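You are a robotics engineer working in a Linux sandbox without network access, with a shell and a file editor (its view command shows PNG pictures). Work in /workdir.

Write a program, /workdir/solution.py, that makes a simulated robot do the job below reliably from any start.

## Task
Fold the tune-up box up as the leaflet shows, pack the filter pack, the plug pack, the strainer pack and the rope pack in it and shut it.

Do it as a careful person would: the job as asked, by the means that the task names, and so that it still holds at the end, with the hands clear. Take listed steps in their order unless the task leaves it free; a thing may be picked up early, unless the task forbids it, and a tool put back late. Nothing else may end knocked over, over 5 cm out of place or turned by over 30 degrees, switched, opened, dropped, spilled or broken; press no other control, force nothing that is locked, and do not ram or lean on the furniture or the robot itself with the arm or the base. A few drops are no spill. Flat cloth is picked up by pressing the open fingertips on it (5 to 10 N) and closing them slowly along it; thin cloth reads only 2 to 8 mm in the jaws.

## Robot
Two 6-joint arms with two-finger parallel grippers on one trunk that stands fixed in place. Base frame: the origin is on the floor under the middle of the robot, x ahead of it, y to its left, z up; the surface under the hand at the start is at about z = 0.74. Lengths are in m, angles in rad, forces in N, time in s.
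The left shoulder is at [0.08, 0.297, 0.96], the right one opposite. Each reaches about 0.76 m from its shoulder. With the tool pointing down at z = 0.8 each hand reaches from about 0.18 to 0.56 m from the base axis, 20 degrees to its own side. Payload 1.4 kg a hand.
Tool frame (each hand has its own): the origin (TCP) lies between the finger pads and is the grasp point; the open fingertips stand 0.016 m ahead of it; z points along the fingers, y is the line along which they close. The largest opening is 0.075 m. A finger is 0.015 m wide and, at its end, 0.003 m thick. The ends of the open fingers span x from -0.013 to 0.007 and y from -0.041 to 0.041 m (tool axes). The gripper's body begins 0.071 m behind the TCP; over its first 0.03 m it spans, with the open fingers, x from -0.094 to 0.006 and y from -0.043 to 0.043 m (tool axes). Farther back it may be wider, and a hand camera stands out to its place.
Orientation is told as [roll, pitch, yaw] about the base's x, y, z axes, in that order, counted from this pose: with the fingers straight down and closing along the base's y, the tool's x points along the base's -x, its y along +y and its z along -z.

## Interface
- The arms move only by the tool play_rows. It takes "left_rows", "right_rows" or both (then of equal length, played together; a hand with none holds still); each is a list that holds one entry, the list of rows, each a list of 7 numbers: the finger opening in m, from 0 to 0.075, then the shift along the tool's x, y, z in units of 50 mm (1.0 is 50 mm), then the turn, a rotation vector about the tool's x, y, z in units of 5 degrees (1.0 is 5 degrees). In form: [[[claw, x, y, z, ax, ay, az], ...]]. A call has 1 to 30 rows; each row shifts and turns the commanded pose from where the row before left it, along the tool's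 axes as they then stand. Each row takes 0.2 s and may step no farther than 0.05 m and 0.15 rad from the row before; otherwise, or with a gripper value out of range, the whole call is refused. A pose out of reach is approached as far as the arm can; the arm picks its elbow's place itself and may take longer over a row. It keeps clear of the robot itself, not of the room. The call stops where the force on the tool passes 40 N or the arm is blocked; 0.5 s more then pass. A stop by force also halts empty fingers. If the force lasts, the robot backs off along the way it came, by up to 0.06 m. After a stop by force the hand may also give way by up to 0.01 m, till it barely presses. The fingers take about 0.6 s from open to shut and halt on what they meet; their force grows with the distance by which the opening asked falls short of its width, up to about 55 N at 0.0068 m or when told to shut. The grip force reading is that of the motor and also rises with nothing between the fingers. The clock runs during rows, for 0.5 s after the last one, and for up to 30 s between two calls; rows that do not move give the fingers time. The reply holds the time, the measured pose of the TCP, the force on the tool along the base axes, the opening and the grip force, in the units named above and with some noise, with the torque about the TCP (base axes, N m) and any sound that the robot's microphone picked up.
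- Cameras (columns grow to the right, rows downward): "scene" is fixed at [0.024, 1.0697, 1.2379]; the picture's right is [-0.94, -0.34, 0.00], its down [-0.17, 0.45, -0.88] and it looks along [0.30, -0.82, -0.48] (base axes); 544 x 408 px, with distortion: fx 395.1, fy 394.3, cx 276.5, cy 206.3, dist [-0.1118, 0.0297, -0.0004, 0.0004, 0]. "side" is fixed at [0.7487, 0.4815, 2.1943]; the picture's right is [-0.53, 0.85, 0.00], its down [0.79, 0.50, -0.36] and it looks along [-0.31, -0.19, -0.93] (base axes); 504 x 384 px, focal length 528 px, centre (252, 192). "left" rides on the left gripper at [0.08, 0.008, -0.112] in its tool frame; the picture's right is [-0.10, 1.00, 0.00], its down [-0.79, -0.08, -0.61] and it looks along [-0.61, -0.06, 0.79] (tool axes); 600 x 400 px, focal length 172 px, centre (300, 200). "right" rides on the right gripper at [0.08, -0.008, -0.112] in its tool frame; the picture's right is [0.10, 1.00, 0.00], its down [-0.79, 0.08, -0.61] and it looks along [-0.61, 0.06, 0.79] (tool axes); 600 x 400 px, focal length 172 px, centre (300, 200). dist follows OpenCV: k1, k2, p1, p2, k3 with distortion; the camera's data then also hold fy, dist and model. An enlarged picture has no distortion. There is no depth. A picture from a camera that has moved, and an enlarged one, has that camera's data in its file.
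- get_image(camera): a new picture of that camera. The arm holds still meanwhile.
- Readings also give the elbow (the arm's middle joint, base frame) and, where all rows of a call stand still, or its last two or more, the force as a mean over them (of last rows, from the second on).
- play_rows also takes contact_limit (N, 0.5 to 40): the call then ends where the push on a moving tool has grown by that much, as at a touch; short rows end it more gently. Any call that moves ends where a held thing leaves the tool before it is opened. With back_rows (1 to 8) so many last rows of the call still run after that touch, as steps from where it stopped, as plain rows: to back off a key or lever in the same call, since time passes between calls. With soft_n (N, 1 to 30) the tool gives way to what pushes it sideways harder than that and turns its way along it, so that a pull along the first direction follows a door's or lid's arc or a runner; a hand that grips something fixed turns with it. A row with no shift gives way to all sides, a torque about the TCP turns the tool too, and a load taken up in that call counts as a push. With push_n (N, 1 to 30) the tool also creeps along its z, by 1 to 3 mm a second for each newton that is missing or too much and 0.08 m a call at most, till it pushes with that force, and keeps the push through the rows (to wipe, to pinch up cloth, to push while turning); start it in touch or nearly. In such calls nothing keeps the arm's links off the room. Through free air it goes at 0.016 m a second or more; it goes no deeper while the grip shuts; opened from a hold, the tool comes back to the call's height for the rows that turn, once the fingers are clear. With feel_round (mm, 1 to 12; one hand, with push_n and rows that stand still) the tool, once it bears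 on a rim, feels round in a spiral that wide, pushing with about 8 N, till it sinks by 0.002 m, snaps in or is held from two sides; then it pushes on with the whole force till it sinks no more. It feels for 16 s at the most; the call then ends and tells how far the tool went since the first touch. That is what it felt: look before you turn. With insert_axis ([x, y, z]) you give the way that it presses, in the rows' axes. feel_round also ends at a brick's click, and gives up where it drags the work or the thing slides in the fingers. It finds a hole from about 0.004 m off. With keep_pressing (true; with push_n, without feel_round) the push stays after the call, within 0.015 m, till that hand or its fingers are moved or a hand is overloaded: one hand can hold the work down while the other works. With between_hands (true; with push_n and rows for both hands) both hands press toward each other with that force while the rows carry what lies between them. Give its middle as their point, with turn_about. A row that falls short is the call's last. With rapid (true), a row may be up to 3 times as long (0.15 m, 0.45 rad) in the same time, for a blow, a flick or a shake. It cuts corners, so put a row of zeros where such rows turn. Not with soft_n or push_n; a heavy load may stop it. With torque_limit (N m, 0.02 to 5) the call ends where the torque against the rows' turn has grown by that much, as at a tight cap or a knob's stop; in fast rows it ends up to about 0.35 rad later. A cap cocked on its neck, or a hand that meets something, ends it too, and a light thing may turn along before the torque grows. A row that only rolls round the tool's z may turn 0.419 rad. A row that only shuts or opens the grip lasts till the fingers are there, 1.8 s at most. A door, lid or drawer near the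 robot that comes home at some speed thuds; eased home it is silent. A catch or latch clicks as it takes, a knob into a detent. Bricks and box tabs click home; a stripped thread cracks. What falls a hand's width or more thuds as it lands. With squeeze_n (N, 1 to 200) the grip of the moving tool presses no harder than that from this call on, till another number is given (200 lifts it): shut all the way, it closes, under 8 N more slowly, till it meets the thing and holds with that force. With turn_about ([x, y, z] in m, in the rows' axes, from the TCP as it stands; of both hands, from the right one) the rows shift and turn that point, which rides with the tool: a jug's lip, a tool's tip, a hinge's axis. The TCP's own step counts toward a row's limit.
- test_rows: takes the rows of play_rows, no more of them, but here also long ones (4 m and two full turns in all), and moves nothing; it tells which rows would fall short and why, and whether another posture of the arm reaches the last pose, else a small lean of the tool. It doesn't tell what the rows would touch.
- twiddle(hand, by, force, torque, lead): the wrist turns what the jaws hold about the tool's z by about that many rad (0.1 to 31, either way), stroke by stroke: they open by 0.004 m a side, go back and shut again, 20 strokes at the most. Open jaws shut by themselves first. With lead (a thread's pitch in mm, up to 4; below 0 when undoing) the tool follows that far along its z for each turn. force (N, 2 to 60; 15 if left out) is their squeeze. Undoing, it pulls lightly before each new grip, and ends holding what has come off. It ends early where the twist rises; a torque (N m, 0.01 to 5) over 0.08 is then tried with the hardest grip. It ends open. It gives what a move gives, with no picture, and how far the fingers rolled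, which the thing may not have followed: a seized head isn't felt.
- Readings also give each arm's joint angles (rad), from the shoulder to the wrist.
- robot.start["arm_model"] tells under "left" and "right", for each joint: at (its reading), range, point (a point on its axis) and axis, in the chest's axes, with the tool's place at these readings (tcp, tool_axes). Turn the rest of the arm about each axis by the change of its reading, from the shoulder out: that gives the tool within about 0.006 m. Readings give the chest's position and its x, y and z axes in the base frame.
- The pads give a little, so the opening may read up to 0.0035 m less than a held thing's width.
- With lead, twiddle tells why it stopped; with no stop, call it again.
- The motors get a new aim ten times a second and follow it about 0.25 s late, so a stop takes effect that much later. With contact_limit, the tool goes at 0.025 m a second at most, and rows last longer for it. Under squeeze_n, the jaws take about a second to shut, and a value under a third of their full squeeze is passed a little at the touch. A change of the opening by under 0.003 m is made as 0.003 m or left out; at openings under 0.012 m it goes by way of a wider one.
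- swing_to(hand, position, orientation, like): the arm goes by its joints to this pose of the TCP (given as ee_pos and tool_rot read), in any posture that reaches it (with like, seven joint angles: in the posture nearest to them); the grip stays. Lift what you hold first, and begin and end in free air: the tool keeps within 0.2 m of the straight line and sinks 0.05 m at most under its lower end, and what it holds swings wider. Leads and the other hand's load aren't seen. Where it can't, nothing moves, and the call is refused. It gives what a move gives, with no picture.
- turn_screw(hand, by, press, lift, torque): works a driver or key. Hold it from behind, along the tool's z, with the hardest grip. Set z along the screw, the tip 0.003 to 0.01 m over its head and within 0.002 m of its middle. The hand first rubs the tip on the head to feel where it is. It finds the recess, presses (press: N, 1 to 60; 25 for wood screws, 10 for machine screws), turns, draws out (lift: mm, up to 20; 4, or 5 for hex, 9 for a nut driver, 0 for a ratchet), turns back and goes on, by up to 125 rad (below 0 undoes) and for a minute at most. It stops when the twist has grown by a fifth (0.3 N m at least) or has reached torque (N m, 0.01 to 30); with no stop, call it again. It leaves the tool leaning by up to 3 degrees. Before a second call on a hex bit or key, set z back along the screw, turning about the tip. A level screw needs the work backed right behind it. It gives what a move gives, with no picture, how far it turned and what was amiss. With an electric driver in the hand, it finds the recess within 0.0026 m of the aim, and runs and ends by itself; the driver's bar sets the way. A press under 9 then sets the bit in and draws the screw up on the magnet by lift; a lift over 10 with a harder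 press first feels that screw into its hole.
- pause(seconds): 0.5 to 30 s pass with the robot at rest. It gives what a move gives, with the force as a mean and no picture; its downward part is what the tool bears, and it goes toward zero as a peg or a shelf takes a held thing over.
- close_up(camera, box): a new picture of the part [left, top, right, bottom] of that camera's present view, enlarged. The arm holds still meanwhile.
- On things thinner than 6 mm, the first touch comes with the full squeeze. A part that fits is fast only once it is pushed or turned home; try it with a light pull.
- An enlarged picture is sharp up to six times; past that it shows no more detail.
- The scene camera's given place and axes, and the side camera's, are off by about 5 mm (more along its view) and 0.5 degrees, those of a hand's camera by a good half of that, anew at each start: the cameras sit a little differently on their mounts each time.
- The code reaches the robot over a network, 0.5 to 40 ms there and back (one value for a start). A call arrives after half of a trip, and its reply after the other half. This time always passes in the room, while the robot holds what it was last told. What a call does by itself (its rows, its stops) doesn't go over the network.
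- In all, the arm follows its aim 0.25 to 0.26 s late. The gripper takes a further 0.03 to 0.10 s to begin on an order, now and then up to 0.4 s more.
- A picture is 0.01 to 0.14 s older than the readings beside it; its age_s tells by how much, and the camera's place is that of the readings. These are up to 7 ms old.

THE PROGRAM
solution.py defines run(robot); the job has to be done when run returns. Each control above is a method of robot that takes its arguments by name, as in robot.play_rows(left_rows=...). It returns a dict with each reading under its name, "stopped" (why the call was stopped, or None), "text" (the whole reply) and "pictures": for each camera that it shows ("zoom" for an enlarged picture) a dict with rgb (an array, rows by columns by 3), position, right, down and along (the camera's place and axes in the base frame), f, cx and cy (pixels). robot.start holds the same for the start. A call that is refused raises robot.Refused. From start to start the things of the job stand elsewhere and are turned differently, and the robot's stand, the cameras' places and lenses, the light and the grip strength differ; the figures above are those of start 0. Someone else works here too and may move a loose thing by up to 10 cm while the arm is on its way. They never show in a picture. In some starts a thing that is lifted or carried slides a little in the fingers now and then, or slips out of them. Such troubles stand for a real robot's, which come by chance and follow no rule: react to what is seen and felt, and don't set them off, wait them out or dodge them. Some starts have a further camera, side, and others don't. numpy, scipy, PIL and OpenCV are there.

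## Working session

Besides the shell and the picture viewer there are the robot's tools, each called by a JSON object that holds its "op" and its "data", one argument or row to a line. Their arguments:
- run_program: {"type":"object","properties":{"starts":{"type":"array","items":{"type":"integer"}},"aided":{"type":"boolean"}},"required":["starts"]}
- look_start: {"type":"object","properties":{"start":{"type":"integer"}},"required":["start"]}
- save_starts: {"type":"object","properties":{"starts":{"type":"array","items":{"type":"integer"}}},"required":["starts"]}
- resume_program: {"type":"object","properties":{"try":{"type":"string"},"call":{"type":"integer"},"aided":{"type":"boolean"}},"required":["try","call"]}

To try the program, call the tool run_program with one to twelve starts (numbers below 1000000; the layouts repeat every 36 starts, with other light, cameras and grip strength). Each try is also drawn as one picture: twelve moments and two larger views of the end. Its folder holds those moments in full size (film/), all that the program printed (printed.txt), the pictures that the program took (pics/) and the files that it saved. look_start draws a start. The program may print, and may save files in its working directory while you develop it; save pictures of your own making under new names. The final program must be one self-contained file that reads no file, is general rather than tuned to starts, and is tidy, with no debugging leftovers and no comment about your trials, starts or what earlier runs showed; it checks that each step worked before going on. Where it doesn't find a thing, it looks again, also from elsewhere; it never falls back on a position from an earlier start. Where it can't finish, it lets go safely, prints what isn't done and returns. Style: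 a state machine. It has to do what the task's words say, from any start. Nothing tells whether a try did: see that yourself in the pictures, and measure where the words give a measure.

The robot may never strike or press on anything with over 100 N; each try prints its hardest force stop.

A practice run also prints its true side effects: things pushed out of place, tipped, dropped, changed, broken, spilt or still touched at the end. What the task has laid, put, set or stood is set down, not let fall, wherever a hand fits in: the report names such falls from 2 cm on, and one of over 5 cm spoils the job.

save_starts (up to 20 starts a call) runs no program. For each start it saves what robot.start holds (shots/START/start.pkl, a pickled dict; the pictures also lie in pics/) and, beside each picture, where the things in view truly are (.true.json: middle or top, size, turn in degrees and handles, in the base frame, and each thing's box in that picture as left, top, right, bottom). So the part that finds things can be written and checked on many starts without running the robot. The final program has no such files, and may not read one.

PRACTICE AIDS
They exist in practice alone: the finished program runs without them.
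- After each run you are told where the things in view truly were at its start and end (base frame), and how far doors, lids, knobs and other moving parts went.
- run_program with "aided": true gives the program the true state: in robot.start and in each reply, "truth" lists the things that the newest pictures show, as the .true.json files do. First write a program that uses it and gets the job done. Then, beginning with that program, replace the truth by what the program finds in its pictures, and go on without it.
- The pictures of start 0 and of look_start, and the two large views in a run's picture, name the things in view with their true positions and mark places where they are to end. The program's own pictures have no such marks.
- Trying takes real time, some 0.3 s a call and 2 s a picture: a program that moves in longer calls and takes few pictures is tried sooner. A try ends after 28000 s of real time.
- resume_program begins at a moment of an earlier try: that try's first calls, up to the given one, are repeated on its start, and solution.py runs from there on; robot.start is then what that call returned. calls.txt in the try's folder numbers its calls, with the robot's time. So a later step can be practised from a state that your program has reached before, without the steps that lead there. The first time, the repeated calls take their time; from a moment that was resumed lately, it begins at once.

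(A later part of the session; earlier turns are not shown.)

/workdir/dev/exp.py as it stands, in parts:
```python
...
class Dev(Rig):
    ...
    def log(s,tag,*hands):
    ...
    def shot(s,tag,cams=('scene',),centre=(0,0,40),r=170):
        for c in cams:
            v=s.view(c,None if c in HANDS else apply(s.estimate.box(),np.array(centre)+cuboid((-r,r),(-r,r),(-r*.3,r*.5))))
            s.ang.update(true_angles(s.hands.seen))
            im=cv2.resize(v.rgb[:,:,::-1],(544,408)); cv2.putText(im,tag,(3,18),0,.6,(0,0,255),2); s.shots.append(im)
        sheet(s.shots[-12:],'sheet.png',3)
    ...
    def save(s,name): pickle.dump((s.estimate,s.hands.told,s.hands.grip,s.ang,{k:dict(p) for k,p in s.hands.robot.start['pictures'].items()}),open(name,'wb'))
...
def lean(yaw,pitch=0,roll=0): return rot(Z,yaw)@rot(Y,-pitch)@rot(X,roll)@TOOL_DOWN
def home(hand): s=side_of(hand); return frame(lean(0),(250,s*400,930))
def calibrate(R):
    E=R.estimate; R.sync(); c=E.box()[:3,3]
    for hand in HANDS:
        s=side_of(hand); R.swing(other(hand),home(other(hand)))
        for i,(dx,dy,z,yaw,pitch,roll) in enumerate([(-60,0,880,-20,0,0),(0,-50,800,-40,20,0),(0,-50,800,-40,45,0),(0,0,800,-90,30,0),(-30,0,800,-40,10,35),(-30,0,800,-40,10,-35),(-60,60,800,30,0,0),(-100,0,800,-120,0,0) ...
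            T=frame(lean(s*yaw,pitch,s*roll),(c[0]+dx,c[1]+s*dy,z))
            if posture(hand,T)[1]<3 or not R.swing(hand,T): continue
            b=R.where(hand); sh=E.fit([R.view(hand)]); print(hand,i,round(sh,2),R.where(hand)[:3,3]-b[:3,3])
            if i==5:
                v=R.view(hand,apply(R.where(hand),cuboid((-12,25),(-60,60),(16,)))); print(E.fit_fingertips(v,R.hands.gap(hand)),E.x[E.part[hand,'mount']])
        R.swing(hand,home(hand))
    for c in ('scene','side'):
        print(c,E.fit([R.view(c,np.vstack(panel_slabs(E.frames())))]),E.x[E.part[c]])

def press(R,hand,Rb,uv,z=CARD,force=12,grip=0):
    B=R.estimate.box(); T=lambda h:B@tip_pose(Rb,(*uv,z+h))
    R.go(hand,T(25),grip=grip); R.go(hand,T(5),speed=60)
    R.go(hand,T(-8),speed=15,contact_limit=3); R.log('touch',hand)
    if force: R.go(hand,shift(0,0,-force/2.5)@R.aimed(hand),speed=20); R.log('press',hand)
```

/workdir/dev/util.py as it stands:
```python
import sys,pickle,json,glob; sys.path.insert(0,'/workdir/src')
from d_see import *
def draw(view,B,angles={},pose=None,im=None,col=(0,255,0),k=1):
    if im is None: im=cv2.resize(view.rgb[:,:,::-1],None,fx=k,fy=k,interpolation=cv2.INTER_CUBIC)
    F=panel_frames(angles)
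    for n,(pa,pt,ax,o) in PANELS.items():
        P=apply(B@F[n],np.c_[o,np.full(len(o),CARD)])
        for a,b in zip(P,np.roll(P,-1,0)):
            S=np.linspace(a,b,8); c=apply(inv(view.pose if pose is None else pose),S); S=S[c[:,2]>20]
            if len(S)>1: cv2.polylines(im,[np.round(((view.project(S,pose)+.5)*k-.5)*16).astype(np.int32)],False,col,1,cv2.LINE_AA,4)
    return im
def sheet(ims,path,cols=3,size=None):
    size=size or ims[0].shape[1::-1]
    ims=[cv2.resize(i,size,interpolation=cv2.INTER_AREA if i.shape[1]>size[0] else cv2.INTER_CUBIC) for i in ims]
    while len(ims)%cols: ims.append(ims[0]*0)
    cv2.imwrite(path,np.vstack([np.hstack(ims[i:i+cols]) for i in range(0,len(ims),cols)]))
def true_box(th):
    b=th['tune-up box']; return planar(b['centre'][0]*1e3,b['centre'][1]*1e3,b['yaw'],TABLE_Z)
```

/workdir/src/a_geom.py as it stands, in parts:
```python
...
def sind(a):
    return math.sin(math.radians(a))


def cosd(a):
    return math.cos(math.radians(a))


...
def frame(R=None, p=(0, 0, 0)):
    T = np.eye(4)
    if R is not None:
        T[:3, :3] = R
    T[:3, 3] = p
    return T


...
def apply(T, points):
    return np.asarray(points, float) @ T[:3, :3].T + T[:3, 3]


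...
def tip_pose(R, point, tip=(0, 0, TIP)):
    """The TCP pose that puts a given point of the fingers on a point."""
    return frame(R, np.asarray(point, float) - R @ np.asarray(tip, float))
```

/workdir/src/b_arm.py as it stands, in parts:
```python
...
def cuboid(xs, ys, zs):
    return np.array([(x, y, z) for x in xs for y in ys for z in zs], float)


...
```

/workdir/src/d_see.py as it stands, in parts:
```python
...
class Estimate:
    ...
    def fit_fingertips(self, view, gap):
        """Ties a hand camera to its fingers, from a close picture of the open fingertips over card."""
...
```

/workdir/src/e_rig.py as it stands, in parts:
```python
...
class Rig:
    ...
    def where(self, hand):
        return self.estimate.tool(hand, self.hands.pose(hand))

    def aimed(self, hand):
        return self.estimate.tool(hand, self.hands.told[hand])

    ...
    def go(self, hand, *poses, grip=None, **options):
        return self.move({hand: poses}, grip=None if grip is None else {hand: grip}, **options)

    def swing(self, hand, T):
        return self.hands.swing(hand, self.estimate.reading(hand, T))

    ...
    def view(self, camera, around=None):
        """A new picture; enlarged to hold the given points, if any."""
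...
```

View /workdir/start0/pics/000_scene.png

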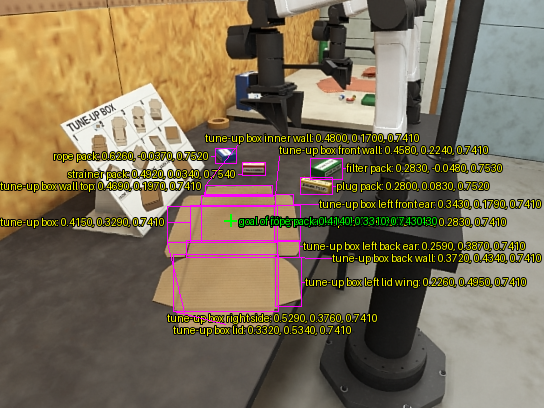

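View /workdir/start0/pics/000_side.png

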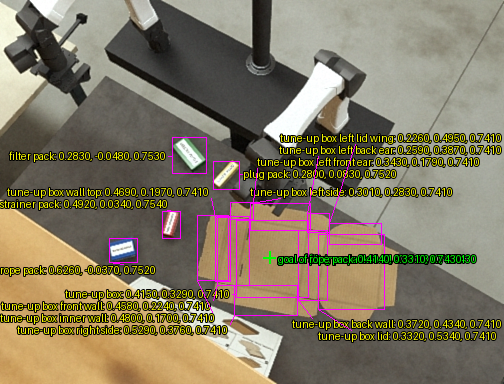

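```bash
cd /workdir; ls view pics runs | head -100; cat dev/summ.py; python dev/summ.py
```

```text
pics:

runs:
003_start4
004_start4
005_start2
006_start2
007_start21
007_start3
008_start3
008_start39
009_start3
010_start3
011_start3

view:
m1.png
rect.png
import pickle, json, glob, numpy as np
for s in range(36):
    d=pickle.load(open(f'shots/{s}/start.pkl','rb'))
    th={}
    for f in glob.glob(f'shots/{s}/pics/*.true.json'):
        for t in json.load(open(f))['things']: th[t['name']]=t
    print(s, list(d['pictures']), 'scene', d['pictures']['scene']['position'], d['pictures']['scene']['rgb'].shape, round(d['pictures']['scene']['f']), 'chest', d['chest position'], 'L',d['left_ee_pos'],'R',d['right_ee_pos'])
    for n,t in th.items():
        if 'moves' in t: continue
        print('    ',n,t.get('centre',t.get('top')),t['size'],t['yaw'])
0 ['scene', 'right', 'left', 'side'] scene [0.024  1.0697 1.2379] (408, 544, 3) 395 chest [-0.0001, -0.0, 0.9602] L [0.2948, 0.2637, 0.9826] R [0.3022, -0.3872, 0.9505]
     tune-up box [0.415, 0.329, 0.741] [0.193, 0.173, 0.003] 22.0
     filter pack [0.283, -0.048, 0.753] [0.1, 0.052, 0.026] -109.0
     tune-up box inside [0.414, 0.331, 0.743] [0.166, 0.136] 22.0
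     plug pack [0.28, 0.083, 0.752] [0.088, 0.025, 0.025] 173.0
     strainer pack [0.492, 0.034, 0.754] [0.07, 0.03, 0.028] -161.0
     rope pack [0.626, -0.037, 0.752] [0.066, 0.05, 0.024] -42.0
1 ['scene', 'right', 'left', 'side'] scene [0.2353 1.0002 1.1589] (408, 544, 3) 422 chest [0.0001, -0.0, 0.96] L [0.3267, 0.2241, 0.9523] R [0.2807, -0.431, 0.986]
     tune-up box [0.517, 0.214, 0.741] [0.193, 0.173, 0.003] 13.0
     filter pack [0.341, -0.065, 0.753] [0.1, 0.052, 0.026] -76.0
     tune-up box inside [0.516, 0.216, 0.743] [0.166, 0.136] 13.0
     plug pack [0.622, -0.106, 0.752] [0.088, 0.025, 0.025] -93.0
     strainer pack [0.319, 0.145, 0.754] [0.07, 0.03, 0.028] -40.0
     rope pack [0.526, -0.139, 0.752] [0.066, 0.05, 0.024] 126.0
2 ['scene', 'right', 'left', 'side'] scene [0.2768 0.8628 1.2826] (408, 544, 3) 385 chest [0.0, 0.0001, 0.9599] L [0.3245, 0.08, 0.9532] R [0.3661, -0.2903, 0.9527]
     tune-up box [0.485, 0.116, 0.741] [0.193, 0.173, 0.003] 5.0
     filter pack [0.423, -0.396, 0.753] [0.1, 0.052, 0.026] 60.0
     tune-up box inside [0.485, 0.117, 0.743] [0.166, 0.136] 5.0
     plug pack [0.42, -0.161, 0.752] [0.088, 0.025, 0.025] 97.0
     strainer pack [0.507, -0.188, 0.754] [0.07, 0.03, 0.028] -98.0
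     rope pack [0.612, -0.254, 0.752] [0.066, 0.05, 0.024] -96.0
3 ['scene', 'right', 'left', 'side'] scene [0.1111 0.8184 1.1859] (408, 544, 3) 417 chest [-0.0, -0.0001, 0.9599] L [0.3224, 0.0811, 0.953] R [0.3475, -0.1881, 0.9528]
     tune-up box [0.398, 0.047, 0.741] [0.193, 0.173, 0.003] 8.0
     filter pack [0.348, -0.268, 0.753] [0.1, 0.052, 0.026] -137.0
     tune-up box inside [0.398, 0.049, 0.743] [0.166, 0.136] 8.0
     plug pack [0.463, -0.219, 0.752] [0.088, 0.025, 0.025] 44.0
     strainer pack [0.611, 0.101, 0.754] [0.07, 0.03, 0.028] 136.0
     rope pack [0.67, -0.192, 0.752] [0.066, 0.05, 0.024] -39.0
4 ['scene', 'right', 'left', 'side'] scene [0.1055 0.966  1.0758] (408, 544, 3) 486 chest [0.0, -0.0, 0.96] L [0.2674, 0.0603, 0.9722] R [0.3735, -0.253, 0.9519]
     tune-up box [0.298, 0.097, 0.741] [0.193, 0.173, 0.003] 1.0
     filter pack [0.349, -0.167, 0.753] [0.1, 0.052, 0.026] 23.0
     tune-up box inside [0.298, 0.099, 0.743] [0.166, 0.136] 1.0
     plug pack [0.458, -0.183, 0.752] [0.088, 0.025, 0.025] -67.0
     strainer pack [0.506, -0.09, 0.754] [0.07, 0.03, 0.028] -19.0
     rope pack [0.556, -0.212, 0.752] [0.066, 0.05, 0.024] 162.0
5 ['scene', 'right', 'left', 'side'] scene [0.0062 0.9233 1.0604] (408, 544, 3) 453 chest [-0.0, -0.0001, 0.96] L [0.3584, 0.1668, 0.9518] R [0.3212, -0.095, 0.952]
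     tune-up box [0.534, 0.224, 0.741] [0.193, 0.173, 0.003] 19.0
     filter pack [0.471, -0.102, 0.753] [0.1, 0.052, 0.026] 166.0
     tune-up box inside [0.533, 0.226, 0.743] [0.166, 0.136] 19.0
     plug pack [0.592, -0.051, 0.752] [0.088, 0.025, 0.025] -124.0
     strainer pack [0.389, -0.009, 0.754] [0.07, 0.03, 0.028] -49.0
     rope pack [0.728, -0.018, 0.752] [0.066, 0.05, 0.024] 1.0
6 ['scene', 'right', 'left', 'side'] scene [0.6236 1.2371 1.3081] (408, 544, 3) 495 chest [-0.0, 0.0001, 0.9602] L [0.3629, 0.1565, 0.9517] R [0.3552, -0.1721, 0.9519]
     tune-up box [0.324, 0.154, 0.741] [0.193, 0.173, 0.003] -6.0
     filter pack [0.325, -0.245, 0.753] [0.1, 0.052, 0.026] 82.0
     tune-up box inside [0.324, 0.156, 0.743] [0.166, 0.136] -6.0
     plug pack [0.539, -0.08, 0.752] [0.088, 0.025, 0.025] -18.0
     strainer pack [0.381, -0.118, 0.754] [0.07, 0.03, 0.028] 69.0
     rope pack [0.285, -0.118, 0.752] [0.066, 0.05, 0.024] 126.0
7 ['scene', 'right', 'left', 'side'] scene [-0.1298  0.9199  1.3252] (408, 544, 3) 388 chest [-0.0001, -0.0, 0.96] L [0.2882, 0.1682, 1.0241] R [0.3645, -0.4675, 0.9512]
     tune-up box [0.379, 0.281, 0.741] [0.193, 0.173, 0.003] 22.0
     filter pack [0.344, -0.07, 0.753] [0.1, 0.052, 0.026] 161.0
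     tune-up box inside [0.378, 0.282, 0.743] [0.166, 0.136] 22.0
     plug pack [0.534, -0.187, 0.752] [0.088, 0.025, 0.025] 104.0
     strainer pack [0.411, 0.01, 0.754] [0.07, 0.03, 0.028] -168.0
     rope pack [0.552, -0.013, 0.752] [0.066, 0.05, 0.024] -172.0
8 ['scene', 'right', 'left', 'side'] scene [ 0.1147 -0.8164  1.1589] (408, 544, 3) 495 chest [0.0, 0.0001, 0.9599] L [0.3159, 0.1095, 0.9519] R [0.2989, -0.1489, 1.0063]
     tune-up box [0.452, 0.157, 0.741] [0.193, 0.173, 0.003] 15.0
     filter pack [0.327, -0.216, 0.753] [0.1, 0.052, 0.026] -94.0
     tune-up box inside [0.451, 0.159, 0.743] [0.166, 0.136] 15.0
     plug pack [0.59, -0.083, 0.752] [0.088, 0.025, 0.025] 9.0
     strainer pack [0.541, -0.201, 0.754] [0.07, 0.03, 0.028] 44.0
     rope pack [0.516, -0.363, 0.752] [0.066, 0.05, 0.024] -31.0
9 ['scene', 'right', 'left', 'side'] scene [ 0.0662 -0.6601  1.2284] (408, 544, 3) 483 chest [-0.0001, -0.0001, 0.9601] L [0.3112, 0.119, 0.9534] R [0.333, -0.2115, 0.9524]
     tune-up box [0.43, 0.15, 0.741] [0.193, 0.173, 0.003] -16.0
     filter pack [0.3, -0.176, 0.753] [0.1, 0.052, 0.026] 85.0
     tune-up box inside [0.431, 0.152, 0.743] [0.166, 0.136] -16.0
     plug pack [0.404, -0.249, 0.752] [0.088, 0.025, 0.025] 180.0
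     strainer pack [0.418, -0.309, 0.754] [0.07, 0.03, 0.028] -3.0
     rope pack [0.634, -0.11, 0.752] [0.066, 0.05, 0.024] -145.0
10 ['scene', 'right', 'left', 'side'] scene [-0.078   1.1372  1.4328] (408, 544, 3) 495 chest [-0.0002, -0.0001, 0.96] L [0.2665, 0.0639, 0.9815] R [0.3354, -0.2081, 0.9528]
     tune-up box [0.379, 0.147, 0.741] [0.193, 0.173, 0.003] -7.0
     filter pack [0.327, -0.181, 0.753] [0.1, 0.052, 0.026] -46.0
     tune-up box inside [0.38, 0.148, 0.743] [0.166, 0.136] -7.0
     plug pack [0.618, -0.109, 0.752] [0.088, 0.025, 0.025] -122.0
     strainer pack [0.483, -0.142, 0.754] [0.07, 0.03, 0.028] 17.0
     rope pack [0.367, -0.354, 0.752] [0.066, 0.05, 0.024] -39.0
11 ['scene', 'right', 'left', 'side'] scene [0.0626 0.8928 1.2054] (408, 544, 3) 423 chest [0.0, -0.0, 0.9602] L [0.2734, -0.0149, 0.9526] R [0.316, -0.281, 0.9529]
     tune-up box [0.351, 0.118, 0.741] [0.193, 0.173, 0.003] 2.0
     filter pack [0.248, -0.205, 0.753] [0.1, 0.052, 0.026] 95.0
     tune-up box inside [0.351, 0.119, 0.743] [0.166, 0.136] 2.0
     plug pack [0.284, -0.322, 0.752] [0.088, 0.025, 0.025] -175.0
     strainer pack [0.398, -0.18, 0.754] [0.07, 0.03, 0.028] 80.0
     rope pack [0.404, -0.334, 0.752] [0.066, 0.05, 0.024] -178.0
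12 ['scene', 'right', 'left', 'side'] scene [-0.0651  1.417   1.1561] (408, 544, 3) 495 chest [-0.0001, 0.0, 0.9601] L [0.3526, 0.1778, 0.9532] R [0.3127, -0.1183, 0.953]
     tune-up box [0.418, 0.307, 0.741] [0.193, 0.173, 0.003] 9.0
     filter pack [0.433, -0.122, 0.753] [0.1, 0.052, 0.026] 108.0
     tune-up box inside [0.418, 0.308, 0.743] [0.166, 0.136] 9.0
     plug pack [0.611, -0.142, 0.752] [0.088, 0.025, 0.025] 5.0
     strainer pack [0.599, -0.054, 0.754] [0.07, 0.03, 0.028] -161.0
     rope pack [0.501, 0.038, 0.752] [0.066, 0.05, 0.024] -65.0
13 ['scene', 'right', 'left', 'side'] scene [0.8372 0.81   1.2662] (408, 544, 3) 443 chest [0.0001, 0.0002, 0.96] L [0.2707, 0.4462, 0.9881] R [0.249, -0.4757, 1.0073]
     tune-up box [0.435, 0.095, 0.741] [0.193, 0.173, 0.003] 2.0
     filter pack [0.673, 0.027, 0.753] [0.1, 0.052, 0.026] 166.0
     tune-up box inside [0.435, 0.096, 0.743] [0.166, 0.136] 2.0
     plug pack [0.634, -0.219, 0.752] [0.088, 0.025, 0.025] -56.0
     strainer pack [0.418, -0.169, 0.754] [0.07, 0.03, 0.028] -113.0
     rope pack [0.519, -0.176, 0.752] [0.066, 0.05, 0.024] -71.0
14 ['scene', 'right', 'left', 'side'] scene [-0.0324 -1.0823  1.227 ] (408, 544, 3) 495 chest [-0.0, -0.0, 0.9599] L [0.3253, 0.0748, 0.9529] R [0.2891, -0.1673, 1.0116]
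     tune-up box [0.522, 0.197, 0.741] [0.193, 0.173, 0.003] 22.0
     filter pack [0.368, -0.301, 0.753] [0.1, 0.052, 0.026] -167.0
     tune-up box inside [0.521, 0.198, 0.743] [0.166, 0.136] 22.0
     plug pack [0.603, -0.213, 0.752] [0.088, 0.025, 0.025] 54.0
     strainer pack [0.558, -0.091, 0.754] [0.07, 0.03, 0.028] 44.0
     rope pack [0.379, -0.093, 0.752] [0.066, 0.05, 0.024] 19.0
15 ['scene', 'right', 'left', 'side'] scene [0.132  0.9784 1.088 ] (408, 544, 3) 455 chest [-0.0, -0.0, 0.96] L [0.3585, 0.1652, 0.9527] R [0.2627, -0.4577, 0.9755]
     tune-up box [0.512, 0.21, 0.741] [0.193, 0.173, 0.003] 4.0
     filter pack [0.335, -0.097, 0.753] [0.1, 0.052, 0.026] -141.0
     tune-up box inside [0.512, 0.212, 0.743] [0.166, 0.136] 4.0
     plug pack [0.613, -0.23, 0.752] [0.088, 0.025, 0.025] 46.0
     strainer pack [0.514, -0.19, 0.754] [0.07, 0.03, 0.028] -106.0
     rope pack [0.457, -0.051, 0.752] [0.066, 0.05, 0.024] -24.0
16 ['scene', 'right', 'left', 'side'] scene [0.2319 0.9125 1.2186] (408, 544, 3) 448 chest [-0.0001, 0.0001, 0.9599] L [0.2721, 0.0341, 0.9518] R [0.329, -0.2179, 1.0029]
     tune-up box [0.485, 0.146, 0.741] [0.193, 0.173, 0.003] -30.0
     filter pack [0.424, -0.309, 0.753] [0.1, 0.052, 0.026] 38.0
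     tune-up box inside [0.486, 0.147, 0.743] [0.166, 0.136] -30.0
     plug pack [0.38, -0.179, 0.752] [0.088, 0.025, 0.025] -57.0
     strainer pack [0.512, -0.201, 0.754] [0.07, 0.03, 0.028] 28.0
     rope pack [0.528, -0.114, 0.752] [0.066, 0.05, 0.024] -124.0
17 ['scene', 'right', 'left', 'side'] scene [ 0.1094 -0.7839  1.2829] (408, 544, 3) 493 chest [-0.0, -0.0001, 0.9599] L [0.2729, 0.0197, 0.9528] R [0.2794, -0.2787, 0.9752]
     tune-up box [0.354, 0.128, 0.741] [0.193, 0.173, 0.003] 16.0
     filter pack [0.238, -0.31, 0.753] [0.1, 0.052, 0.026] -1.0
     tune-up box inside [0.353, 0.13, 0.743] [0.166, 0.136] 16.0
     plug pack [0.373, -0.227, 0.752] [0.088, 0.025, 0.025] -138.0
     strainer pack [0.222, -0.19, 0.754] [0.07, 0.03, 0.028] 68.0
     rope pack [0.373, -0.349, 0.752] [0.066, 0.05, 0.024] -8.0
18 ['scene', 'right', 'left', 'side'] scene [ 0.4182 -0.976   1.1381] (408, 544, 3) 495 chest [-0.0001, 0.0002, 0.9598] L [0.3208, 0.0928, 0.952] R [0.2351, -0.4894, 0.9941]
     tune-up box [0.401, 0.125, 0.741] [0.193, 0.173, 0.003] -3.0
     filter pack [0.421, -0.316, 0.753] [0.1, 0.052, 0.026] -120.0
     tune-up box inside [0.401, 0.127, 0.743] [0.166, 0.136] -3.0
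     plug pack [0.74, -0.175, 0.752] [0.088, 0.025, 0.025] -126.0
     strainer pack [0.426, -0.179, 0.754] [0.07, 0.03, 0.028] -166.0
     rope pack [0.537, -0.202, 0.752] [0.066, 0.05, 0.024] -83.0
19 ['scene', 'right', 'left', 'side'] scene [-0.0223  1.2059  1.2031] (408, 544, 3) 495 chest [0.0002, -0.0001, 0.96] L [0.3129, 0.1171, 0.9529] R [0.3385, -0.2036, 0.9527]
     tune-up box [0.441, 0.126, 0.741] [0.193, 0.173, 0.003] -20.0
     filter pack [0.349, -0.154, 0.753] [0.1, 0.052, 0.026] 78.0
     tune-up box inside [0.441, 0.127, 0.743] [0.166, 0.136] -20.0
     plug pack [0.541, -0.134, 0.752] [0.088, 0.025, 0.025] 145.0
     strainer pack [0.432, -0.274, 0.754] [0.07, 0.03, 0.028] 13.0
     rope pack [0.674, -0.097, 0.752] [0.066, 0.05, 0.024] -164.0
20 ['scene', 'right', 'left', 'side'] scene [ 0.4584 -0.9144  1.1032] (408, 544, 3) 495 chest [-0.0001, 0.0, 0.9601] L [0.2694, 0.0441, 0.952] R [0.3689, -0.2947, 0.952]
     tune-up box [0.441, 0.077, 0.741] [0.193, 0.173, 0.003] 17.0
     filter pack [0.479, -0.231, 0.753] [0.1, 0.052, 0.026] 70.0
     tune-up box inside [0.441, 0.079, 0.743] [0.166, 0.136] 17.0
     plug pack [0.529, -0.364, 0.752] [0.088, 0.025, 0.025] 39.0
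     strainer pack [0.372, -0.174, 0.754] [0.07, 0.03, 0.028] 168.0
     rope pack [0.611, -0.221, 0.752] [0.066, 0.05, 0.024] 128.0
21 ['scene', 'right', 'left', 'side'] scene [6.0000e-04 7.2150e-01 1.1593e+00] (408, 544, 3) 455 chest [0.0, 0.0, 0.96] L [0.2719, 0.0319, 0.9517] R [0.2578, -0.5876, 0.9531]
     tune-up box [0.462, 0.039, 0.741] [0.193, 0.173, 0.003] -1.0
     filter pack [0.372, -0.276, 0.753] [0.1, 0.052, 0.026] 173.0
     tune-up box inside [0.462, 0.041, 0.743] [0.166, 0.136] -1.0
     plug pack [0.489, -0.223, 0.752] [0.088, 0.025, 0.025] 16.0
     strainer pack [0.621, -0.353, 0.754] [0.07, 0.03, 0.028] 8.0
     rope pack [0.631, -0.236, 0.752] [0.066, 0.05, 0.024] -141.0
22 ['scene', 'right', 'left', 'side'] scene [-0.069   1.2903  1.1761] (408, 544, 3) 495 chest [-0.0, 0.0001, 0.96] L [0.299, 0.1491, 0.9854] R [0.3097, -0.1263, 0.9521]
     tune-up box [0.428, 0.184, 0.741] [0.193, 0.173, 0.003] 22.0
     filter pack [0.41, -0.169, 0.753] [0.1, 0.052, 0.026] 173.0
     tune-up box inside [0.427, 0.186, 0.743] [0.166, 0.136] 22.0
     plug pack [0.426, -0.076, 0.752] [0.088, 0.025, 0.025] 170.0
     strainer pack [0.297, -0.152, 0.754] [0.07, 0.03, 0.028] 75.0
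     rope pack [0.553, -0.229, 0.752] [0.066, 0.05, 0.024] -102.0
23 ['scene', 'right', 'left', 'side'] scene [0.1906 0.9453 1.2667] (408, 544, 3) 409 chest [-0.0002, 0.0, 0.9599] L [0.2639, 0.0737, 1.0156] R [0.3476, -0.1867, 0.9527]
     tune-up box [0.415, 0.18, 0.741] [0.193, 0.173, 0.003] -14.0
     filter pack [0.231, -0.087, 0.753] [0.1, 0.052, 0.026] -91.0
     tune-up box inside [0.415, 0.181, 0.743] [0.166, 0.136] -14.0
     plug pack [0.468, -0.179, 0.752] [0.088, 0.025, 0.025] 49.0
     strainer pack [0.293, -0.104, 0.754] [0.07, 0.03, 0.028] 91.0
     rope pack [0.365, -0.267, 0.752] [0.066, 0.05, 0.024] -131.0
     box folding leaflet [0.724, 0.009, 0.873] [0.42, 0.193, 0.265] -102.0
24 ['scene', 'right', 'left', 'side'] scene [0.0451 1.0155 1.1008] (408, 544, 3) 436 chest [0.0001, -0.0001, 0.9601] L [0.3593, 0.1659, 0.9529] R [0.304, -0.1381, 0.9964]
     tune-up box [0.481, 0.109, 0.741] [0.193, 0.173, 0.003] 16.0
     filter pack [0.257, 0.05, 0.753] [0.1, 0.052, 0.026] 6.0
     tune-up box inside [0.48, 0.11, 0.743] [0.166, 0.136] 16.0
     plug pack [0.332, -0.136, 0.752] [0.088, 0.025, 0.025] -16.0
     strainer pack [0.432, -0.168, 0.754] [0.07, 0.03, 0.028] -71.0
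     rope pack [0.636, -0.144, 0.752] [0.066, 0.05, 0.024] 87.0
25 ['scene', 'right', 'left', 'side'] scene [0.1599 1.0121 1.0806] (408, 544, 3) 440 chest [0.0, 0.0002, 0.9599] L [0.3608, 0.1603, 0.9516] R [0.2681, -0.4534, 0.9758]
     tune-up box [0.507, 0.213, 0.741] [0.193, 0.173, 0.003] 25.0
     filter pack [0.417, -0.055, 0.753] [0.1, 0.052, 0.026] 176.0
     tune-up box inside [0.506, 0.215, 0.743] [0.166, 0.136] 25.0
     plug pack [0.59, -0.075, 0.752] [0.088, 0.025, 0.025] -139.0
     strainer pack [0.527, -0.165, 0.754] [0.07, 0.03, 0.028] 8.0
     rope pack [0.667, -0.174, 0.752] [0.066, 0.05, 0.024] 46.0
26 ['scene', 'right', 'left', 'side'] scene [ 0.2261 -1.0401  1.1367] (408, 544, 3) 495 chest [-0.0001, 0.0, 0.96] L [0.3088, 0.2471, 1.0033] R [0.2713, -0.0381, 0.9528]
     tune-up box [0.362, 0.246, 0.741] [0.193, 0.173, 0.003] 38.0
     filter pack [0.231, 0.006, 0.753] [0.1, 0.052, 0.026] -1.0
     tune-up box inside [0.361, 0.247, 0.743] [0.166, 0.136] 38.0
     plug pack [0.244, -0.099, 0.752] [0.088, 0.025, 0.025] -35.0
     strainer pack [0.424, -0.038, 0.754] [0.07, 0.03, 0.028] 147.0
     rope pack [0.338, -0.013, 0.752] [0.066, 0.05, 0.024] -85.0
27 ['scene', 'right', 'left', 'side'] scene [-0.0566  0.9925  1.144 ] (408, 544, 3) 432 chest [-0.0001, 0.0001, 0.96] L [0.3143, 0.114, 0.953] R [0.3077, -0.1279, 0.9535]
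     tune-up box [0.346, 0.22, 0.741] [0.193, 0.173, 0.003] 22.0
     filter pack [0.247, -0.121, 0.753] [0.1, 0.052, 0.026] 109.0
     tune-up box inside [0.346, 0.222, 0.743] [0.166, 0.136] 22.0
     plug pack [0.503, -0.164, 0.752] [0.088, 0.025, 0.025] -136.0
     strainer pack [0.619, -0.057, 0.754] [0.07, 0.03, 0.028] 110.0
     rope pack [0.474, -0.03, 0.752] [0.066, 0.05, 0.024] 116.0
28 ['scene', 'right', 'left', 'side'] scene [-0.2192  1.2106  1.4198] (408, 544, 3) 495 chest [-0.0001, -0.0001, 0.96] L [0.3212, 0.2304, 1.018] R [0.2825, -0.4303, 0.9827]
     tune-up box [0.454, 0.271, 0.741] [0.193, 0.173, 0.003] 4.0
     filter pack [0.325, -0.029, 0.753] [0.1, 0.052, 0.026] 21.0
     tune-up box inside [0.454, 0.273, 0.743] [0.166, 0.136] 4.0
     plug pack [0.482, -0.013, 0.752] [0.088, 0.025, 0.025] 72.0
     strainer pack [0.503, -0.166, 0.754] [0.07, 0.03, 0.028] -16.0
     rope pack [0.34, -0.156, 0.752] [0.066, 0.05, 0.024] 16.0
29 ['scene', 'right', 'left', 'side'] scene [0.1133 0.9379 1.0677] (408, 544, 3) 446 chest [-0.0001, 0.0002, 0.96] L [0.308, 0.1273, 0.9519] R [0.3308, -0.2142, 0.9519]
     tune-up box [0.499, 0.169, 0.741] [0.193, 0.173, 0.003] 12.0
     filter pack [0.417, -0.308, 0.753] [0.1, 0.052, 0.026] -27.0
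     tune-up box inside [0.498, 0.171, 0.743] [0.166, 0.136] 12.0
     plug pack [0.691, -0.25, 0.752] [0.088, 0.025, 0.025] 6.0
     strainer pack [0.632, -0.181, 0.754] [0.07, 0.03, 0.028] -81.0
     rope pack [0.522, -0.125, 0.752] [0.066, 0.05, 0.024] 20.0
30 ['scene', 'right', 'left', 'side'] scene [0.0205 1.105  1.0474] (408, 544, 3) 483 chest [0.0001, -0.0, 0.9599] L [0.2705, 0.2865, 0.9528] R [0.2705, -0.043, 0.9525]
     tune-up box [0.412, 0.357, 0.741] [0.193, 0.173, 0.003] -12.0
     filter pack [0.291, -0.113, 0.753] [0.1, 0.052, 0.026] 83.0
     tune-up box inside [0.412, 0.358, 0.743] [0.166, 0.136] -12.0
     plug pack [0.414, -0.114, 0.752] [0.088, 0.025, 0.025] 102.0
     strainer pack [0.358, 0.055, 0.754] [0.07, 0.03, 0.028] 26.0
     rope pack [0.503, 0.046, 0.752] [0.066, 0.05, 0.024] -143.0
31 ['scene', 'right', 'left', 'side'] scene [0.4028 1.0474 1.2126] (408, 544, 3) 413 chest [-0.0001, 0.0001, 0.9599] L [0.3448, 0.1934, 0.9526] R [0.2809, -0.4331, 0.9967]
     tune-up box [0.452, 0.263, 0.741] [0.193, 0.173, 0.003] -25.0
     filter pack [0.452, -0.213, 0.753] [0.1, 0.052, 0.026] -14.0
     tune-up box inside [0.453, 0.264, 0.743] [0.166, 0.136] -25.0
     plug pack [0.367, -0.031, 0.752] [0.088, 0.025, 0.025] 57.0
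     strainer pack [0.477, -0.026, 0.754] [0.07, 0.03, 0.028] -116.0
     rope pack [0.581, -0.08, 0.752] [0.066, 0.05, 0.024] -53.0
32 ['scene', 'right', 'left', 'side'] scene [0.1625 1.0053 1.1793] (408, 544, 3) 412 chest [0.0002, -0.0, 0.9598] L [0.3115, 0.1201, 0.953] R [0.3176, -0.5342, 0.9539]
     tune-up box [0.472, 0.219, 0.741] [0.193, 0.173, 0.003] 26.0
     filter pack [0.395, -0.249, 0.753] [0.1, 0.052, 0.026] -122.0
     tune-up box inside [0.471, 0.22, 0.743] [0.166, 0.136] 26.0
     plug pack [0.695, -0.119, 0.752] [0.088, 0.025, 0.025] -175.0
     strainer pack [0.561, -0.057, 0.754] [0.07, 0.03, 0.028] 178.0
     rope pack [0.483, -0.14, 0.752] [0.066, 0.05, 0.024] -154.0
33 ['scene', 'right', 'left', 'side'] scene [0.0287 0.8626 1.1011] (408, 544, 3) 465 chest [-0.0001, 0.0001, 0.96] L [0.3202, 0.0948, 0.9529] R [0.2842, -0.1749, 1.0261]
     tune-up box [0.532, 0.104, 0.741] [0.193, 0.173, 0.003] 20.0
     filter pack [0.45, -0.179, 0.753] [0.1, 0.052, 0.026] 13.0
     tune-up box inside [0.532, 0.106, 0.743] [0.166, 0.136] 20.0
     plug pack [0.586, -0.282, 0.752] [0.088, 0.025, 0.025] 172.0
     strainer pack [0.712, -0.195, 0.754] [0.07, 0.03, 0.028] 53.0
     rope pack [0.353, -0.066, 0.752] [0.066, 0.05, 0.024] 151.0
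34 ['scene', 'right', 'left', 'side'] scene [ 0.437  -0.7596  1.1724] (408, 544, 3) 495 chest [0.0, 0.0, 0.96] L [0.347, 0.1876, 0.9519] R [0.3205, -0.0948, 0.952]
     tune-up box [0.449, 0.25, 0.741] [0.193, 0.173, 0.003] 17.0
     filter pack [0.426, -0.223, 0.753] [0.1, 0.052, 0.026] -5.0
     tune-up box inside [0.448, 0.251, 0.743] [0.166, 0.136] 17.0
     plug pack [0.465, -0.091, 0.752] [0.088, 0.025, 0.025] 6.0
     strainer pack [0.311, -0.236, 0.754] [0.07, 0.03, 0.028] -46.0
     rope pack [0.602, -0.06, 0.752] [0.066, 0.05, 0.024] 71.0
35 ['scene', 'right', 'left', 'side'] scene [-0.0699  0.7694  1.2863] (408, 544, 3) 407 chest [0.0, -0.0, 0.96] L [0.3123, 0.1192, 0.9517] R [0.2421, -0.4826, 0.9962]
     tune-up box [0.475, 0.153, 0.741] [0.193, 0.173, 0.003] -9.0
     filter pack [0.396, -0.191, 0.753] [0.1, 0.052, 0.026] -114.0
     tune-up box inside [0.475, 0.155, 0.743] [0.166, 0.136] -9.0
     plug pack [0.511, -0.18, 0.752] [0.088, 0.025, 0.025] 45.0
     strainer pack [0.305, -0.13, 0.754] [0.07, 0.03, 0.028] 106.0
     rope pack [0.511, -0.306, 0.752] [0.066, 0.05, 0.024] -90.0
```

```bash
cd /workdir; cat > solution.py <<'EOF'
import sys; sys.path.insert(0,'/workdir/dev')
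from exp import *
def run(robot):
    R=Dev(robot); calibrate(R); R.save('/workdir/dev/cal21.pkl'); print(R.estimate.x[R.estimate.part['place']])
    R.log('end','left','right')
EOF
```

```text
(no output)
```

{"op": "run_program", "data": {
  "starts": [21],
  "aided": true
}}

```text
start 21: the program ran to its end; ended at 25 s after 36 calls; force stops 0; side effects: none; picture: runs/012_start21/film.png
truly, at the start (base frame, m): tune-up box middle [0.462, 0.039, 0.741], turned -1.0 degrees; filter pack middle [0.372, -0.276, 0.753], turned 173.0 degrees; tune-up box inside top [0.462, 0.041, 0.743], turned -1.0 degrees; plug pack middle [0.489, -0.223, 0.752], turned 16.0 degrees; strainer pack middle [0.621, -0.353, 0.754], turned 8.0 degrees; rope pack middle [0.631, -0.236, 0.752], turned -141.0 degrees; tune-up box left side middle [0.339, 0.042, 0.741], turned to 0.0 degrees (shut 90.0, open 0.0); tune-up box left front ear middle [0.337, -0.071, 0.741], turned to -0.0 degrees (shut 90.0, open 0.0); tune-up box left back ear middle [0.341, 0.154, 0.741], turned to 0.0 degrees (shut 90.0, open 0.0); tune-up box front wall middle [0.46, -0.074, 0.741], turned to -0.0 degrees (shut 90.0, open 0.0); tune-up box back wall middle [0.464, 0.153, 0.741], turned to -0.0 degrees (shut 90.0, open 0.0); tune-up box wall top middle [0.459, -0.104, 0.741], turned to -0.0 degrees (shut 90.0, open 0.0); tune-up box left lid wing middle [0.354, 0.266, 0.741], turned to 0.0 degrees (shut 90.0, open 0.0); tune-up box inner wall middle [0.459, -0.133, 0.741], turned to -0.0 degrees (shut 90.0, open 0.0); tune-up box lid middle [0.466, 0.261, 0.741], turned to 0.0 degrees (shut 90.0, open 0.0); tune-up box right side middle [0.585, 0.037, 0.741], turned to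 0.0 degrees (shut 90.0, open 0.0)
truly, at the end (base frame, m): tune-up box middle [0.462, 0.039, 0.741], turned -1.0 degrees; filter pack middle [0.372, -0.276, 0.753], turned 173.0 degrees; tune-up box inside top [0.462, 0.041, 0.743], turned -1.0 degrees; plug pack middle [0.489, -0.223, 0.752], turned 16.0 degrees; strainer pack middle [0.621, -0.353, 0.754], turned 8.0 degrees; rope pack middle [0.631, -0.236, 0.752], turned -141.0 degrees; tune-up box left lid wing middle [0.354, 0.266, 0.741], turned to 0.0 degrees (shut 90.0, open 0.0); tune-up box lid flap middle [0.468, 0.364, 0.741], turned to 0.0 degrees (shut 90.0, open 0.0); tune-up box lid middle [0.466, 0.261, 0.741], turned to 0.0 degrees (shut 90.0, open 0.0); tune-up box left back ear middle [0.341, 0.154, 0.741], turned to 0.0 degrees (shut 90.0, open 0.0); tune-up box left front ear middle [0.337, -0.071, 0.741], turned to -0.0 degrees (shut 90.0, open 0.0); tune-up box inner wall middle [0.459, -0.133, 0.741], turned to -0.0 degrees (shut 90.0, open 0.0); tune-up box back wall middle [0.464, 0.153, 0.741], turned to -0.0 degrees (shut 90.0, open 0.0); tune-up box wall top middle [0.459, -0.104, 0.741], turned to -0.0 degrees (shut 90.0, open 0.0); tune-up box right lid wing middle [0.579, 0.262, 0.741], turned to 0.0 degrees (shut 90.0, open 0.0); tune-up box front wall middle [0.46, -0.074, 0.741], turned to -0.0 degrees (shut 90.0, open 0.0)
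truly, parts that move: tune-up box left side turns from 90 (shut) to 0 (open) degrees: 0 at the start, 0 to 0 on the way, 0 at the end; tune-up box left front ear turns from 90 (shut) to 0 (open) degrees: -0 at the start, -0 to -0 on the way, -0 at the end; tune-up box left back ear turns from 90 (shut) to 0 (open) degrees: 0 at the start, 0 to 0 on the way, 0 at the end; tune-up box front wall turns from 90 (shut) to 0 (open) degrees: -0 at the start, -0 to -0 on the way, -0 at the end; tune-up box back wall turns from 90 (shut) to 0 (open) degrees: -0 at the start, -0 to -0 on the way, -0 at the end; tune-up box wall top turns from 90 (shut) to 0 (open) degrees: -0 at the start, -0 to -0 on the way, -0 at the end; tune-up box left lid wing turns from 90 (shut) to 0 (open) degrees: 0 at the start, 0 to 0 on the way, 0 at the end; tune-up box inner wall turns from 90 (shut) to 0 (open) degrees: -0 at the start, -0 to -0 on the way, -0 at the end
left 0 0.97 [ 0.6  9.3 -1.9]
left 1 0.97 [ 2.3  2.2 -2.5]
left 2 0.97 [ 0.9 -0.5 -3. ]
left 3 0.99 [ 1.6 -2.2  1.3]
left 4 0.98 [2.  1.5 0.3]
left 5 0.98 [ 0.4  0.7 -0.3]
True [ 2.9 -2.2 16.5 -0.   1.6 -3.5]
left 6 0.95 [-0.5 -2.8  1.5]
left 7 1.0 [ 1.5  0.6 -1.3]
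right 1 0.98 [ -4.7 -16.  -16.9]
right 2 0.94 [ 8.9  7.6 15.4]
right 3 1.0 [ 2.  -2.9  0.8]
right 5 0.94 [-8.8  4.1 -4.3]
True [ 1.1 -0.6  5.6 -0.  -0.1 -0.1]
right 6 0.01 [ 1.1 -0.6  1.2]
right 7 0.99 [-0.2 -6.3 -0.9]
scene 0.9388888888888889 [ 6.2  3.3 -2.5  0.1 -0.5  0.8]
side 0.9913419913419913 [ 3.   5.5 -4.6  0.1 -0.3  0. ]
[461.9  39.1  -1.1]
end t=24.9  box=[462, 39, 741],-1,0 | l tip=[-219.6  357.1  173.7] F=[1.3 0.7 0.1] g=74.9 | r tip=[-204.2 -443.8  174. ] F=[ 2.2 -1.   0.2] g=74.9
```

```bash
cd /workdir; ls runs/012_start21/pics | grep png; python - <<'EOF'
import cv2,glob,numpy as np
f=sorted(glob.glob('runs/012_start21/pics/*zoom*.png'))[:2]
ims=[cv2.imread(x) for x in f]; print([i.shape for i in ims])
w=max(i.shape[1] for i in ims)
cv2.imwrite('view/m1.png',np.vstack([cv2.copyMakeBorder(i,0,2,0,w-i.shape[1],0) for i in ims]))
EOF
```

```text
000_left.png
000_right.png
000_scene.png
000_side.png
003_left.png
005_left.png
007_left.png
010_left.png
012_left.png
014_left.png
015_zoom.png
017_left.png
020_left.png
024_right.png
027_right.png
029_right.png
031_right.png
032_zoom.png
034_right.png
037_right.png
039_zoom.png
040_zoom.png
[(400, 600, 3), (400, 600, 3)]
```

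View /workdir/view/m1.png

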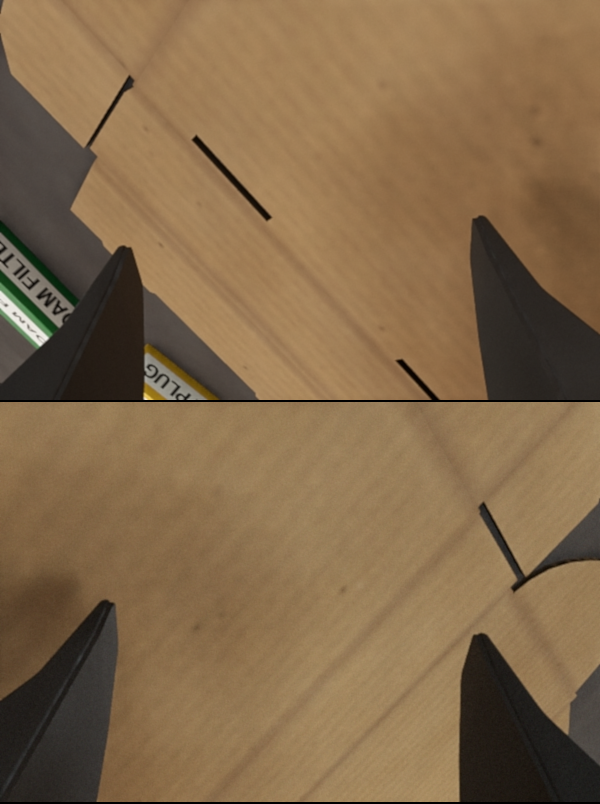

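```bash
cd /workdir; python - <<'EOF'
import re
s=open('dev/exp.py').read()
a=s.index("            if i==5:"); b=s.index("        R.swing(hand,home(hand))\n    for c in")
s=s[:a]+s[b:]
s=s.replace("        R.swing(hand,home(hand))\n    for c in","""        R.swing(hand,frame(lean(-s*40),(c[0],c[1]+10,785)))
        v=R.view(hand,apply(R.where(hand),cuboid((-12,25),(-60,60),(16,)))); print(E.fit_fingertips(v,R.hands.gap(hand)),E.x[E.part[hand,'mount']])
        print(E.fit([R.view(hand)]))
        R.swing(hand,home(hand))
    for c in""")
open('dev/exp.py','w').write(s)
EOF
cat > solution.py <<'EOF'
import sys; sys.path.insert(0,'/workdir/dev')
from exp import *
def run(robot):
    R=Dev(robot); calibrate(R); R.save('/workdir/dev/cal21.pkl'); E=R.estimate; B=E.box()
    R.hands.reply=robot.pause(seconds=0.5)
    Rl=lean(-60)
    print(R.swing('left',B@tip_pose(Rl,(20,30,50))))
    press(R,'left',Rl,(20,30))
    Rf=aim((sind(15),0,-cosd(15)),-Y)
    print(R.swing('right',B@tip_pose(Rf,(-160,-30,40))))
    press(R,'right',Rf,(-160,-30),z=0,force=0)
    z0=apply(inv(B)@R.aimed('right'),(1,0,TIP))[2]; print('z0',z0)
    R.go('right',B@tip_pose(Rf,(-160,-30,z0+0.5)),speed=20); R.log('a','right')
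    R.go('right',B@tip_pose(Rf,(-149,-30,z0+0.5)),speed=20); R.log('b','right')
    R.shot('edge')
    for a in (5,10,20,30,45,60):
        r=52.5
        R.go('right',B@tip_pose(Rf,(-96.5-r*cosd(a),-30,z0+0.5+r*sind(a))),speed=30); R.log(f'arc{a}','right','left')
    R.shot('60')
EOF
```

```text
(no output)
```

{"op": "run_program", "data": {
  "starts": [21],
  "aided": true
}}

```text
start 21: the program ran to its end; ended at 45 s after 60 calls; force stops 0; side effects: none; picture: runs/013_start21/film.png
truly, at the start (base frame, m): tune-up box middle [0.462, 0.039, 0.741], turned -1.0 degrees; filter pack middle [0.372, -0.276, 0.753], turned 173.0 degrees; tune-up box inside top [0.462, 0.041, 0.743], turned -1.0 degrees; plug pack middle [0.489, -0.223, 0.752], turned 16.0 degrees; strainer pack middle [0.621, -0.353, 0.754], turned 8.0 degrees; rope pack middle [0.631, -0.236, 0.752], turned -141.0 degrees; tune-up box left side middle [0.339, 0.042, 0.741], turned to 0.0 degrees (shut 90.0, open 0.0); tune-up box left front ear middle [0.337, -0.071, 0.741], turned to -0.0 degrees (shut 90.0, open 0.0); tune-up box left back ear middle [0.341, 0.154, 0.741], turned to 0.0 degrees (shut 90.0, open 0.0); tune-up box front wall middle [0.46, -0.074, 0.741], turned to -0.0 degrees (shut 90.0, open 0.0); tune-up box back wall middle [0.464, 0.153, 0.741], turned to -0.0 degrees (shut 90.0, open 0.0); tune-up box wall top middle [0.459, -0.104, 0.741], turned to -0.0 degrees (shut 90.0, open 0.0); tune-up box left lid wing middle [0.354, 0.266, 0.741], turned to 0.0 degrees (shut 90.0, open 0.0); tune-up box inner wall middle [0.459, -0.133, 0.741], turned to -0.0 degrees (shut 90.0, open 0.0); tune-up box lid middle [0.466, 0.261, 0.741], turned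 to 0.0 degrees (shut 90.0, open 0.0); tune-up box right side middle [0.585, 0.037, 0.741], turned to 0.0 degrees (shut 90.0, open 0.0)
truly, at the end (base frame, m): tune-up box middle [0.463, 0.04, 0.742], turned -1.0 degrees; filter pack middle [0.372, -0.276, 0.753], turned 173.0 degrees; tune-up box inside top [0.463, 0.041, 0.743], turned -1.0 degrees; plug pack middle [0.489, -0.223, 0.752], turned 16.0 degrees; strainer pack middle [0.621, -0.353, 0.754], turned 8.0 degrees; rope pack middle [0.631, -0.236, 0.752], turned -141.0 degrees; tune-up box left side middle [0.34, 0.041, 0.742], turned to -0.0 degrees (shut 90.0, open 0.0); tune-up box back wall middle [0.465, 0.153, 0.742], turned to -0.0 degrees (shut 90.0, open 0.0); tune-up box left front ear middle [0.339, -0.071, 0.742], turned to 0.0 degrees (shut 90.0, open 0.0); tune-up box right side middle [0.586, 0.038, 0.742], turned to 0.0 degrees (shut 90.0, open 0.0); tune-up box right back ear middle [0.588, 0.15, 0.742], turned to 0.0 degrees (shut 90.0, open 0.0); tune-up box front wall middle [0.462, -0.074, 0.742], turned to 0.0 degrees (shut 90.0, open 0.0); tune-up box left back ear middle [0.342, 0.154, 0.742], turned to 0.0 degrees (shut 90.0, open 0.0); tune-up box wall top middle [0.461, -0.104, 0.742], turned to -0.0 degrees (shut 90.0, open 0.0); tune-up box right front ear middle [0.585, -0.075, 0.742], turned to 0.0 degrees (shut 90.0, open 0.0); tune-up box lid middle [0.467, 0.261, 0.742], turned to 0.0 degrees (shut 90.0, open 0.0)
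truly, parts that move: tune-up box left side turns from 90 (shut) to 0 (open) degrees: 0 at the start, 0 to 0 on the way, -0 at the end; tune-up box left front ear turns from 90 (shut) to 0 (open) degrees: -0 at the start, -0 to -0 on the way, 0 at the end; tune-up box left back ear turns from 90 (shut) to 0 (open) degrees: 0 at the start, 0 to 0 on the way, 0 at the end; tune-up box front wall turns from 90 (shut) to 0 (open) degrees: -0 at the start, -0 to -0 on the way, 0 at the end; tune-up box back wall turns from 90 (shut) to 0 (open) degrees: -0 at the start, -0 to -0 on the way, -0 at the end; tune-up box wall top turns from 90 (shut) to 0 (open) degrees: -0 at the start, -0 to -0 on the way, -0 at the end; tune-up box left lid wing turns from 90 (shut) to 0 (open) degrees: 0 at the start, 0 to 0 on the way, 0 at the end; tune-up box inner wall turns from 90 (shut) to 0 (open) degrees: -0 at the start, -0 to -0 on the way, -0 at the end
left 0 0.97 [ 0.9  9.6 -1.7]
left 1 0.98 [ 2.7  2.  -3.3]
left 2 0.98 [-0.8 -0.6 -1.7]
left 3 1.0 [ 2.  -2.   1.4]
left 4 0.98 [ 1.9  0.8 -0.2]
left 5 1.0 [0.3 0.1 1.1]
left 6 0.98 [-0.7  0.7  0.2]
left 7 1.0 [ 0.1 -0.7 -1.8]
True [ 1.3 -2.9 -1.7  0.1 -0.2 -0.1]
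0.9761904761904762
right 1 0.92 [ -3.3 -15.  -15.2]
right 2 0.94 [ 8.2  7.2 13.7]
right 3 1.0 [ 2.2 -5.1 -0.6]
right 5 0.67 [-7.5  2.  -2.7]
right 6 0.02 [ 1.2 -0.6  0.7]
right 7 0.97 [-1.1 -1.5 -1.1]
False [-1.4 -3.8  4.9  0.  -0.3 -0.2]
0.9807692307692307
scene 0.9502762430939227 [ 6.4  3.5 -2.2  0.1 -0.5  0.8]
side 0.9913419913419913 [ 2.8  5.3 -4.7  0.1 -0.2  0. ]
True
touch t=32.2  box=[462, 39, 741],-1,0 | l tip=[18.7 31.1  7.9] F=[-1. -0.  0.] g=0.0 STOP stopped in row 2 (left hand): the force on the tool changed by as much
press t=33.1  box=[462, 39, 741],-1,0 | l tip=[19.2 30.7  4.6] F=[-4.5  2.2  0.5] g=0.0
True
touch t=37.8  box=[462, 39, 741],-1,0 | r tip=[-159.9  -31.9    9.5] F=[-1.2  0.1  1.2] g=0.0 STOP stopped in row 2 (right hand): the force on the tool changed by as muc
z0 5.00006755051043
a t=38.5  box=[462, 39, 741],-1,0 | r tip=[-159.8  -31.9    9.6] F=[-1.8  0.2  2.6] g=0.0
b t=39.6  box=[462, 40, 742],-1,0 | r tip=[-152.9  -31.7    8.7] F=[-1.9 -2.4  2.8] g=0.0
arc5 t=40.4  box=[463, 40, 742],-1,0 | r tip=[-152.1  -31.    11.6] F=[-1.   0.8 -2. ] g=0.0 | l tip=[20.2 30.1  6. ] F=[-1.7  2.5  0.9] g=0.0
arc10 t=41.1  box=[463, 40, 742],-1,0 | r tip=[-150.2  -30.1   16.8] F=[ 0.8  0.3 -0.7] g=0.0 | l tip=[20.2 30.1  6. ] F=[-2.3  1.7  0.7] g=0.0
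arc20 t=42.0  box=[463, 40, 742],-1,0 | r tip=[-147.4  -30.5   25.8] F=[-0.7  0.7 -1.1] g=0.0 | l tip=[20.2 30.1  6. ] F=[-1.9  2.   0.1] g=0.0
arc30 t=43.0  box=[463, 40, 742],-1,0 | r tip=[-143.2  -30.5   34. ] F=[ 0.3  0.1 -1.2] g=0.0 | l tip=[20.2 30.1  6. ] F=[-2.5  0.7  0.5] g=0.0
arc45 t=44.1  box=[463, 40, 742],-1,0 | r tip=[-136.4  -32.7   42.1] F=[-2.7 -2.8 -2.6] g=0.0 | l tip=[20.5 30.6  6. ] F=[-2.4  1.1  0. ] g=0.0
arc60 t=44.8  box=[463, 40, 742],-1,0 | r tip=[-136.4  -32.6   42.2] F=[-2.5 -2.7 -3.3] g=0.0 | l tip=[20.5 30.6  6.1] F=[-2.2  1.2 -0.4] g=0.0
```

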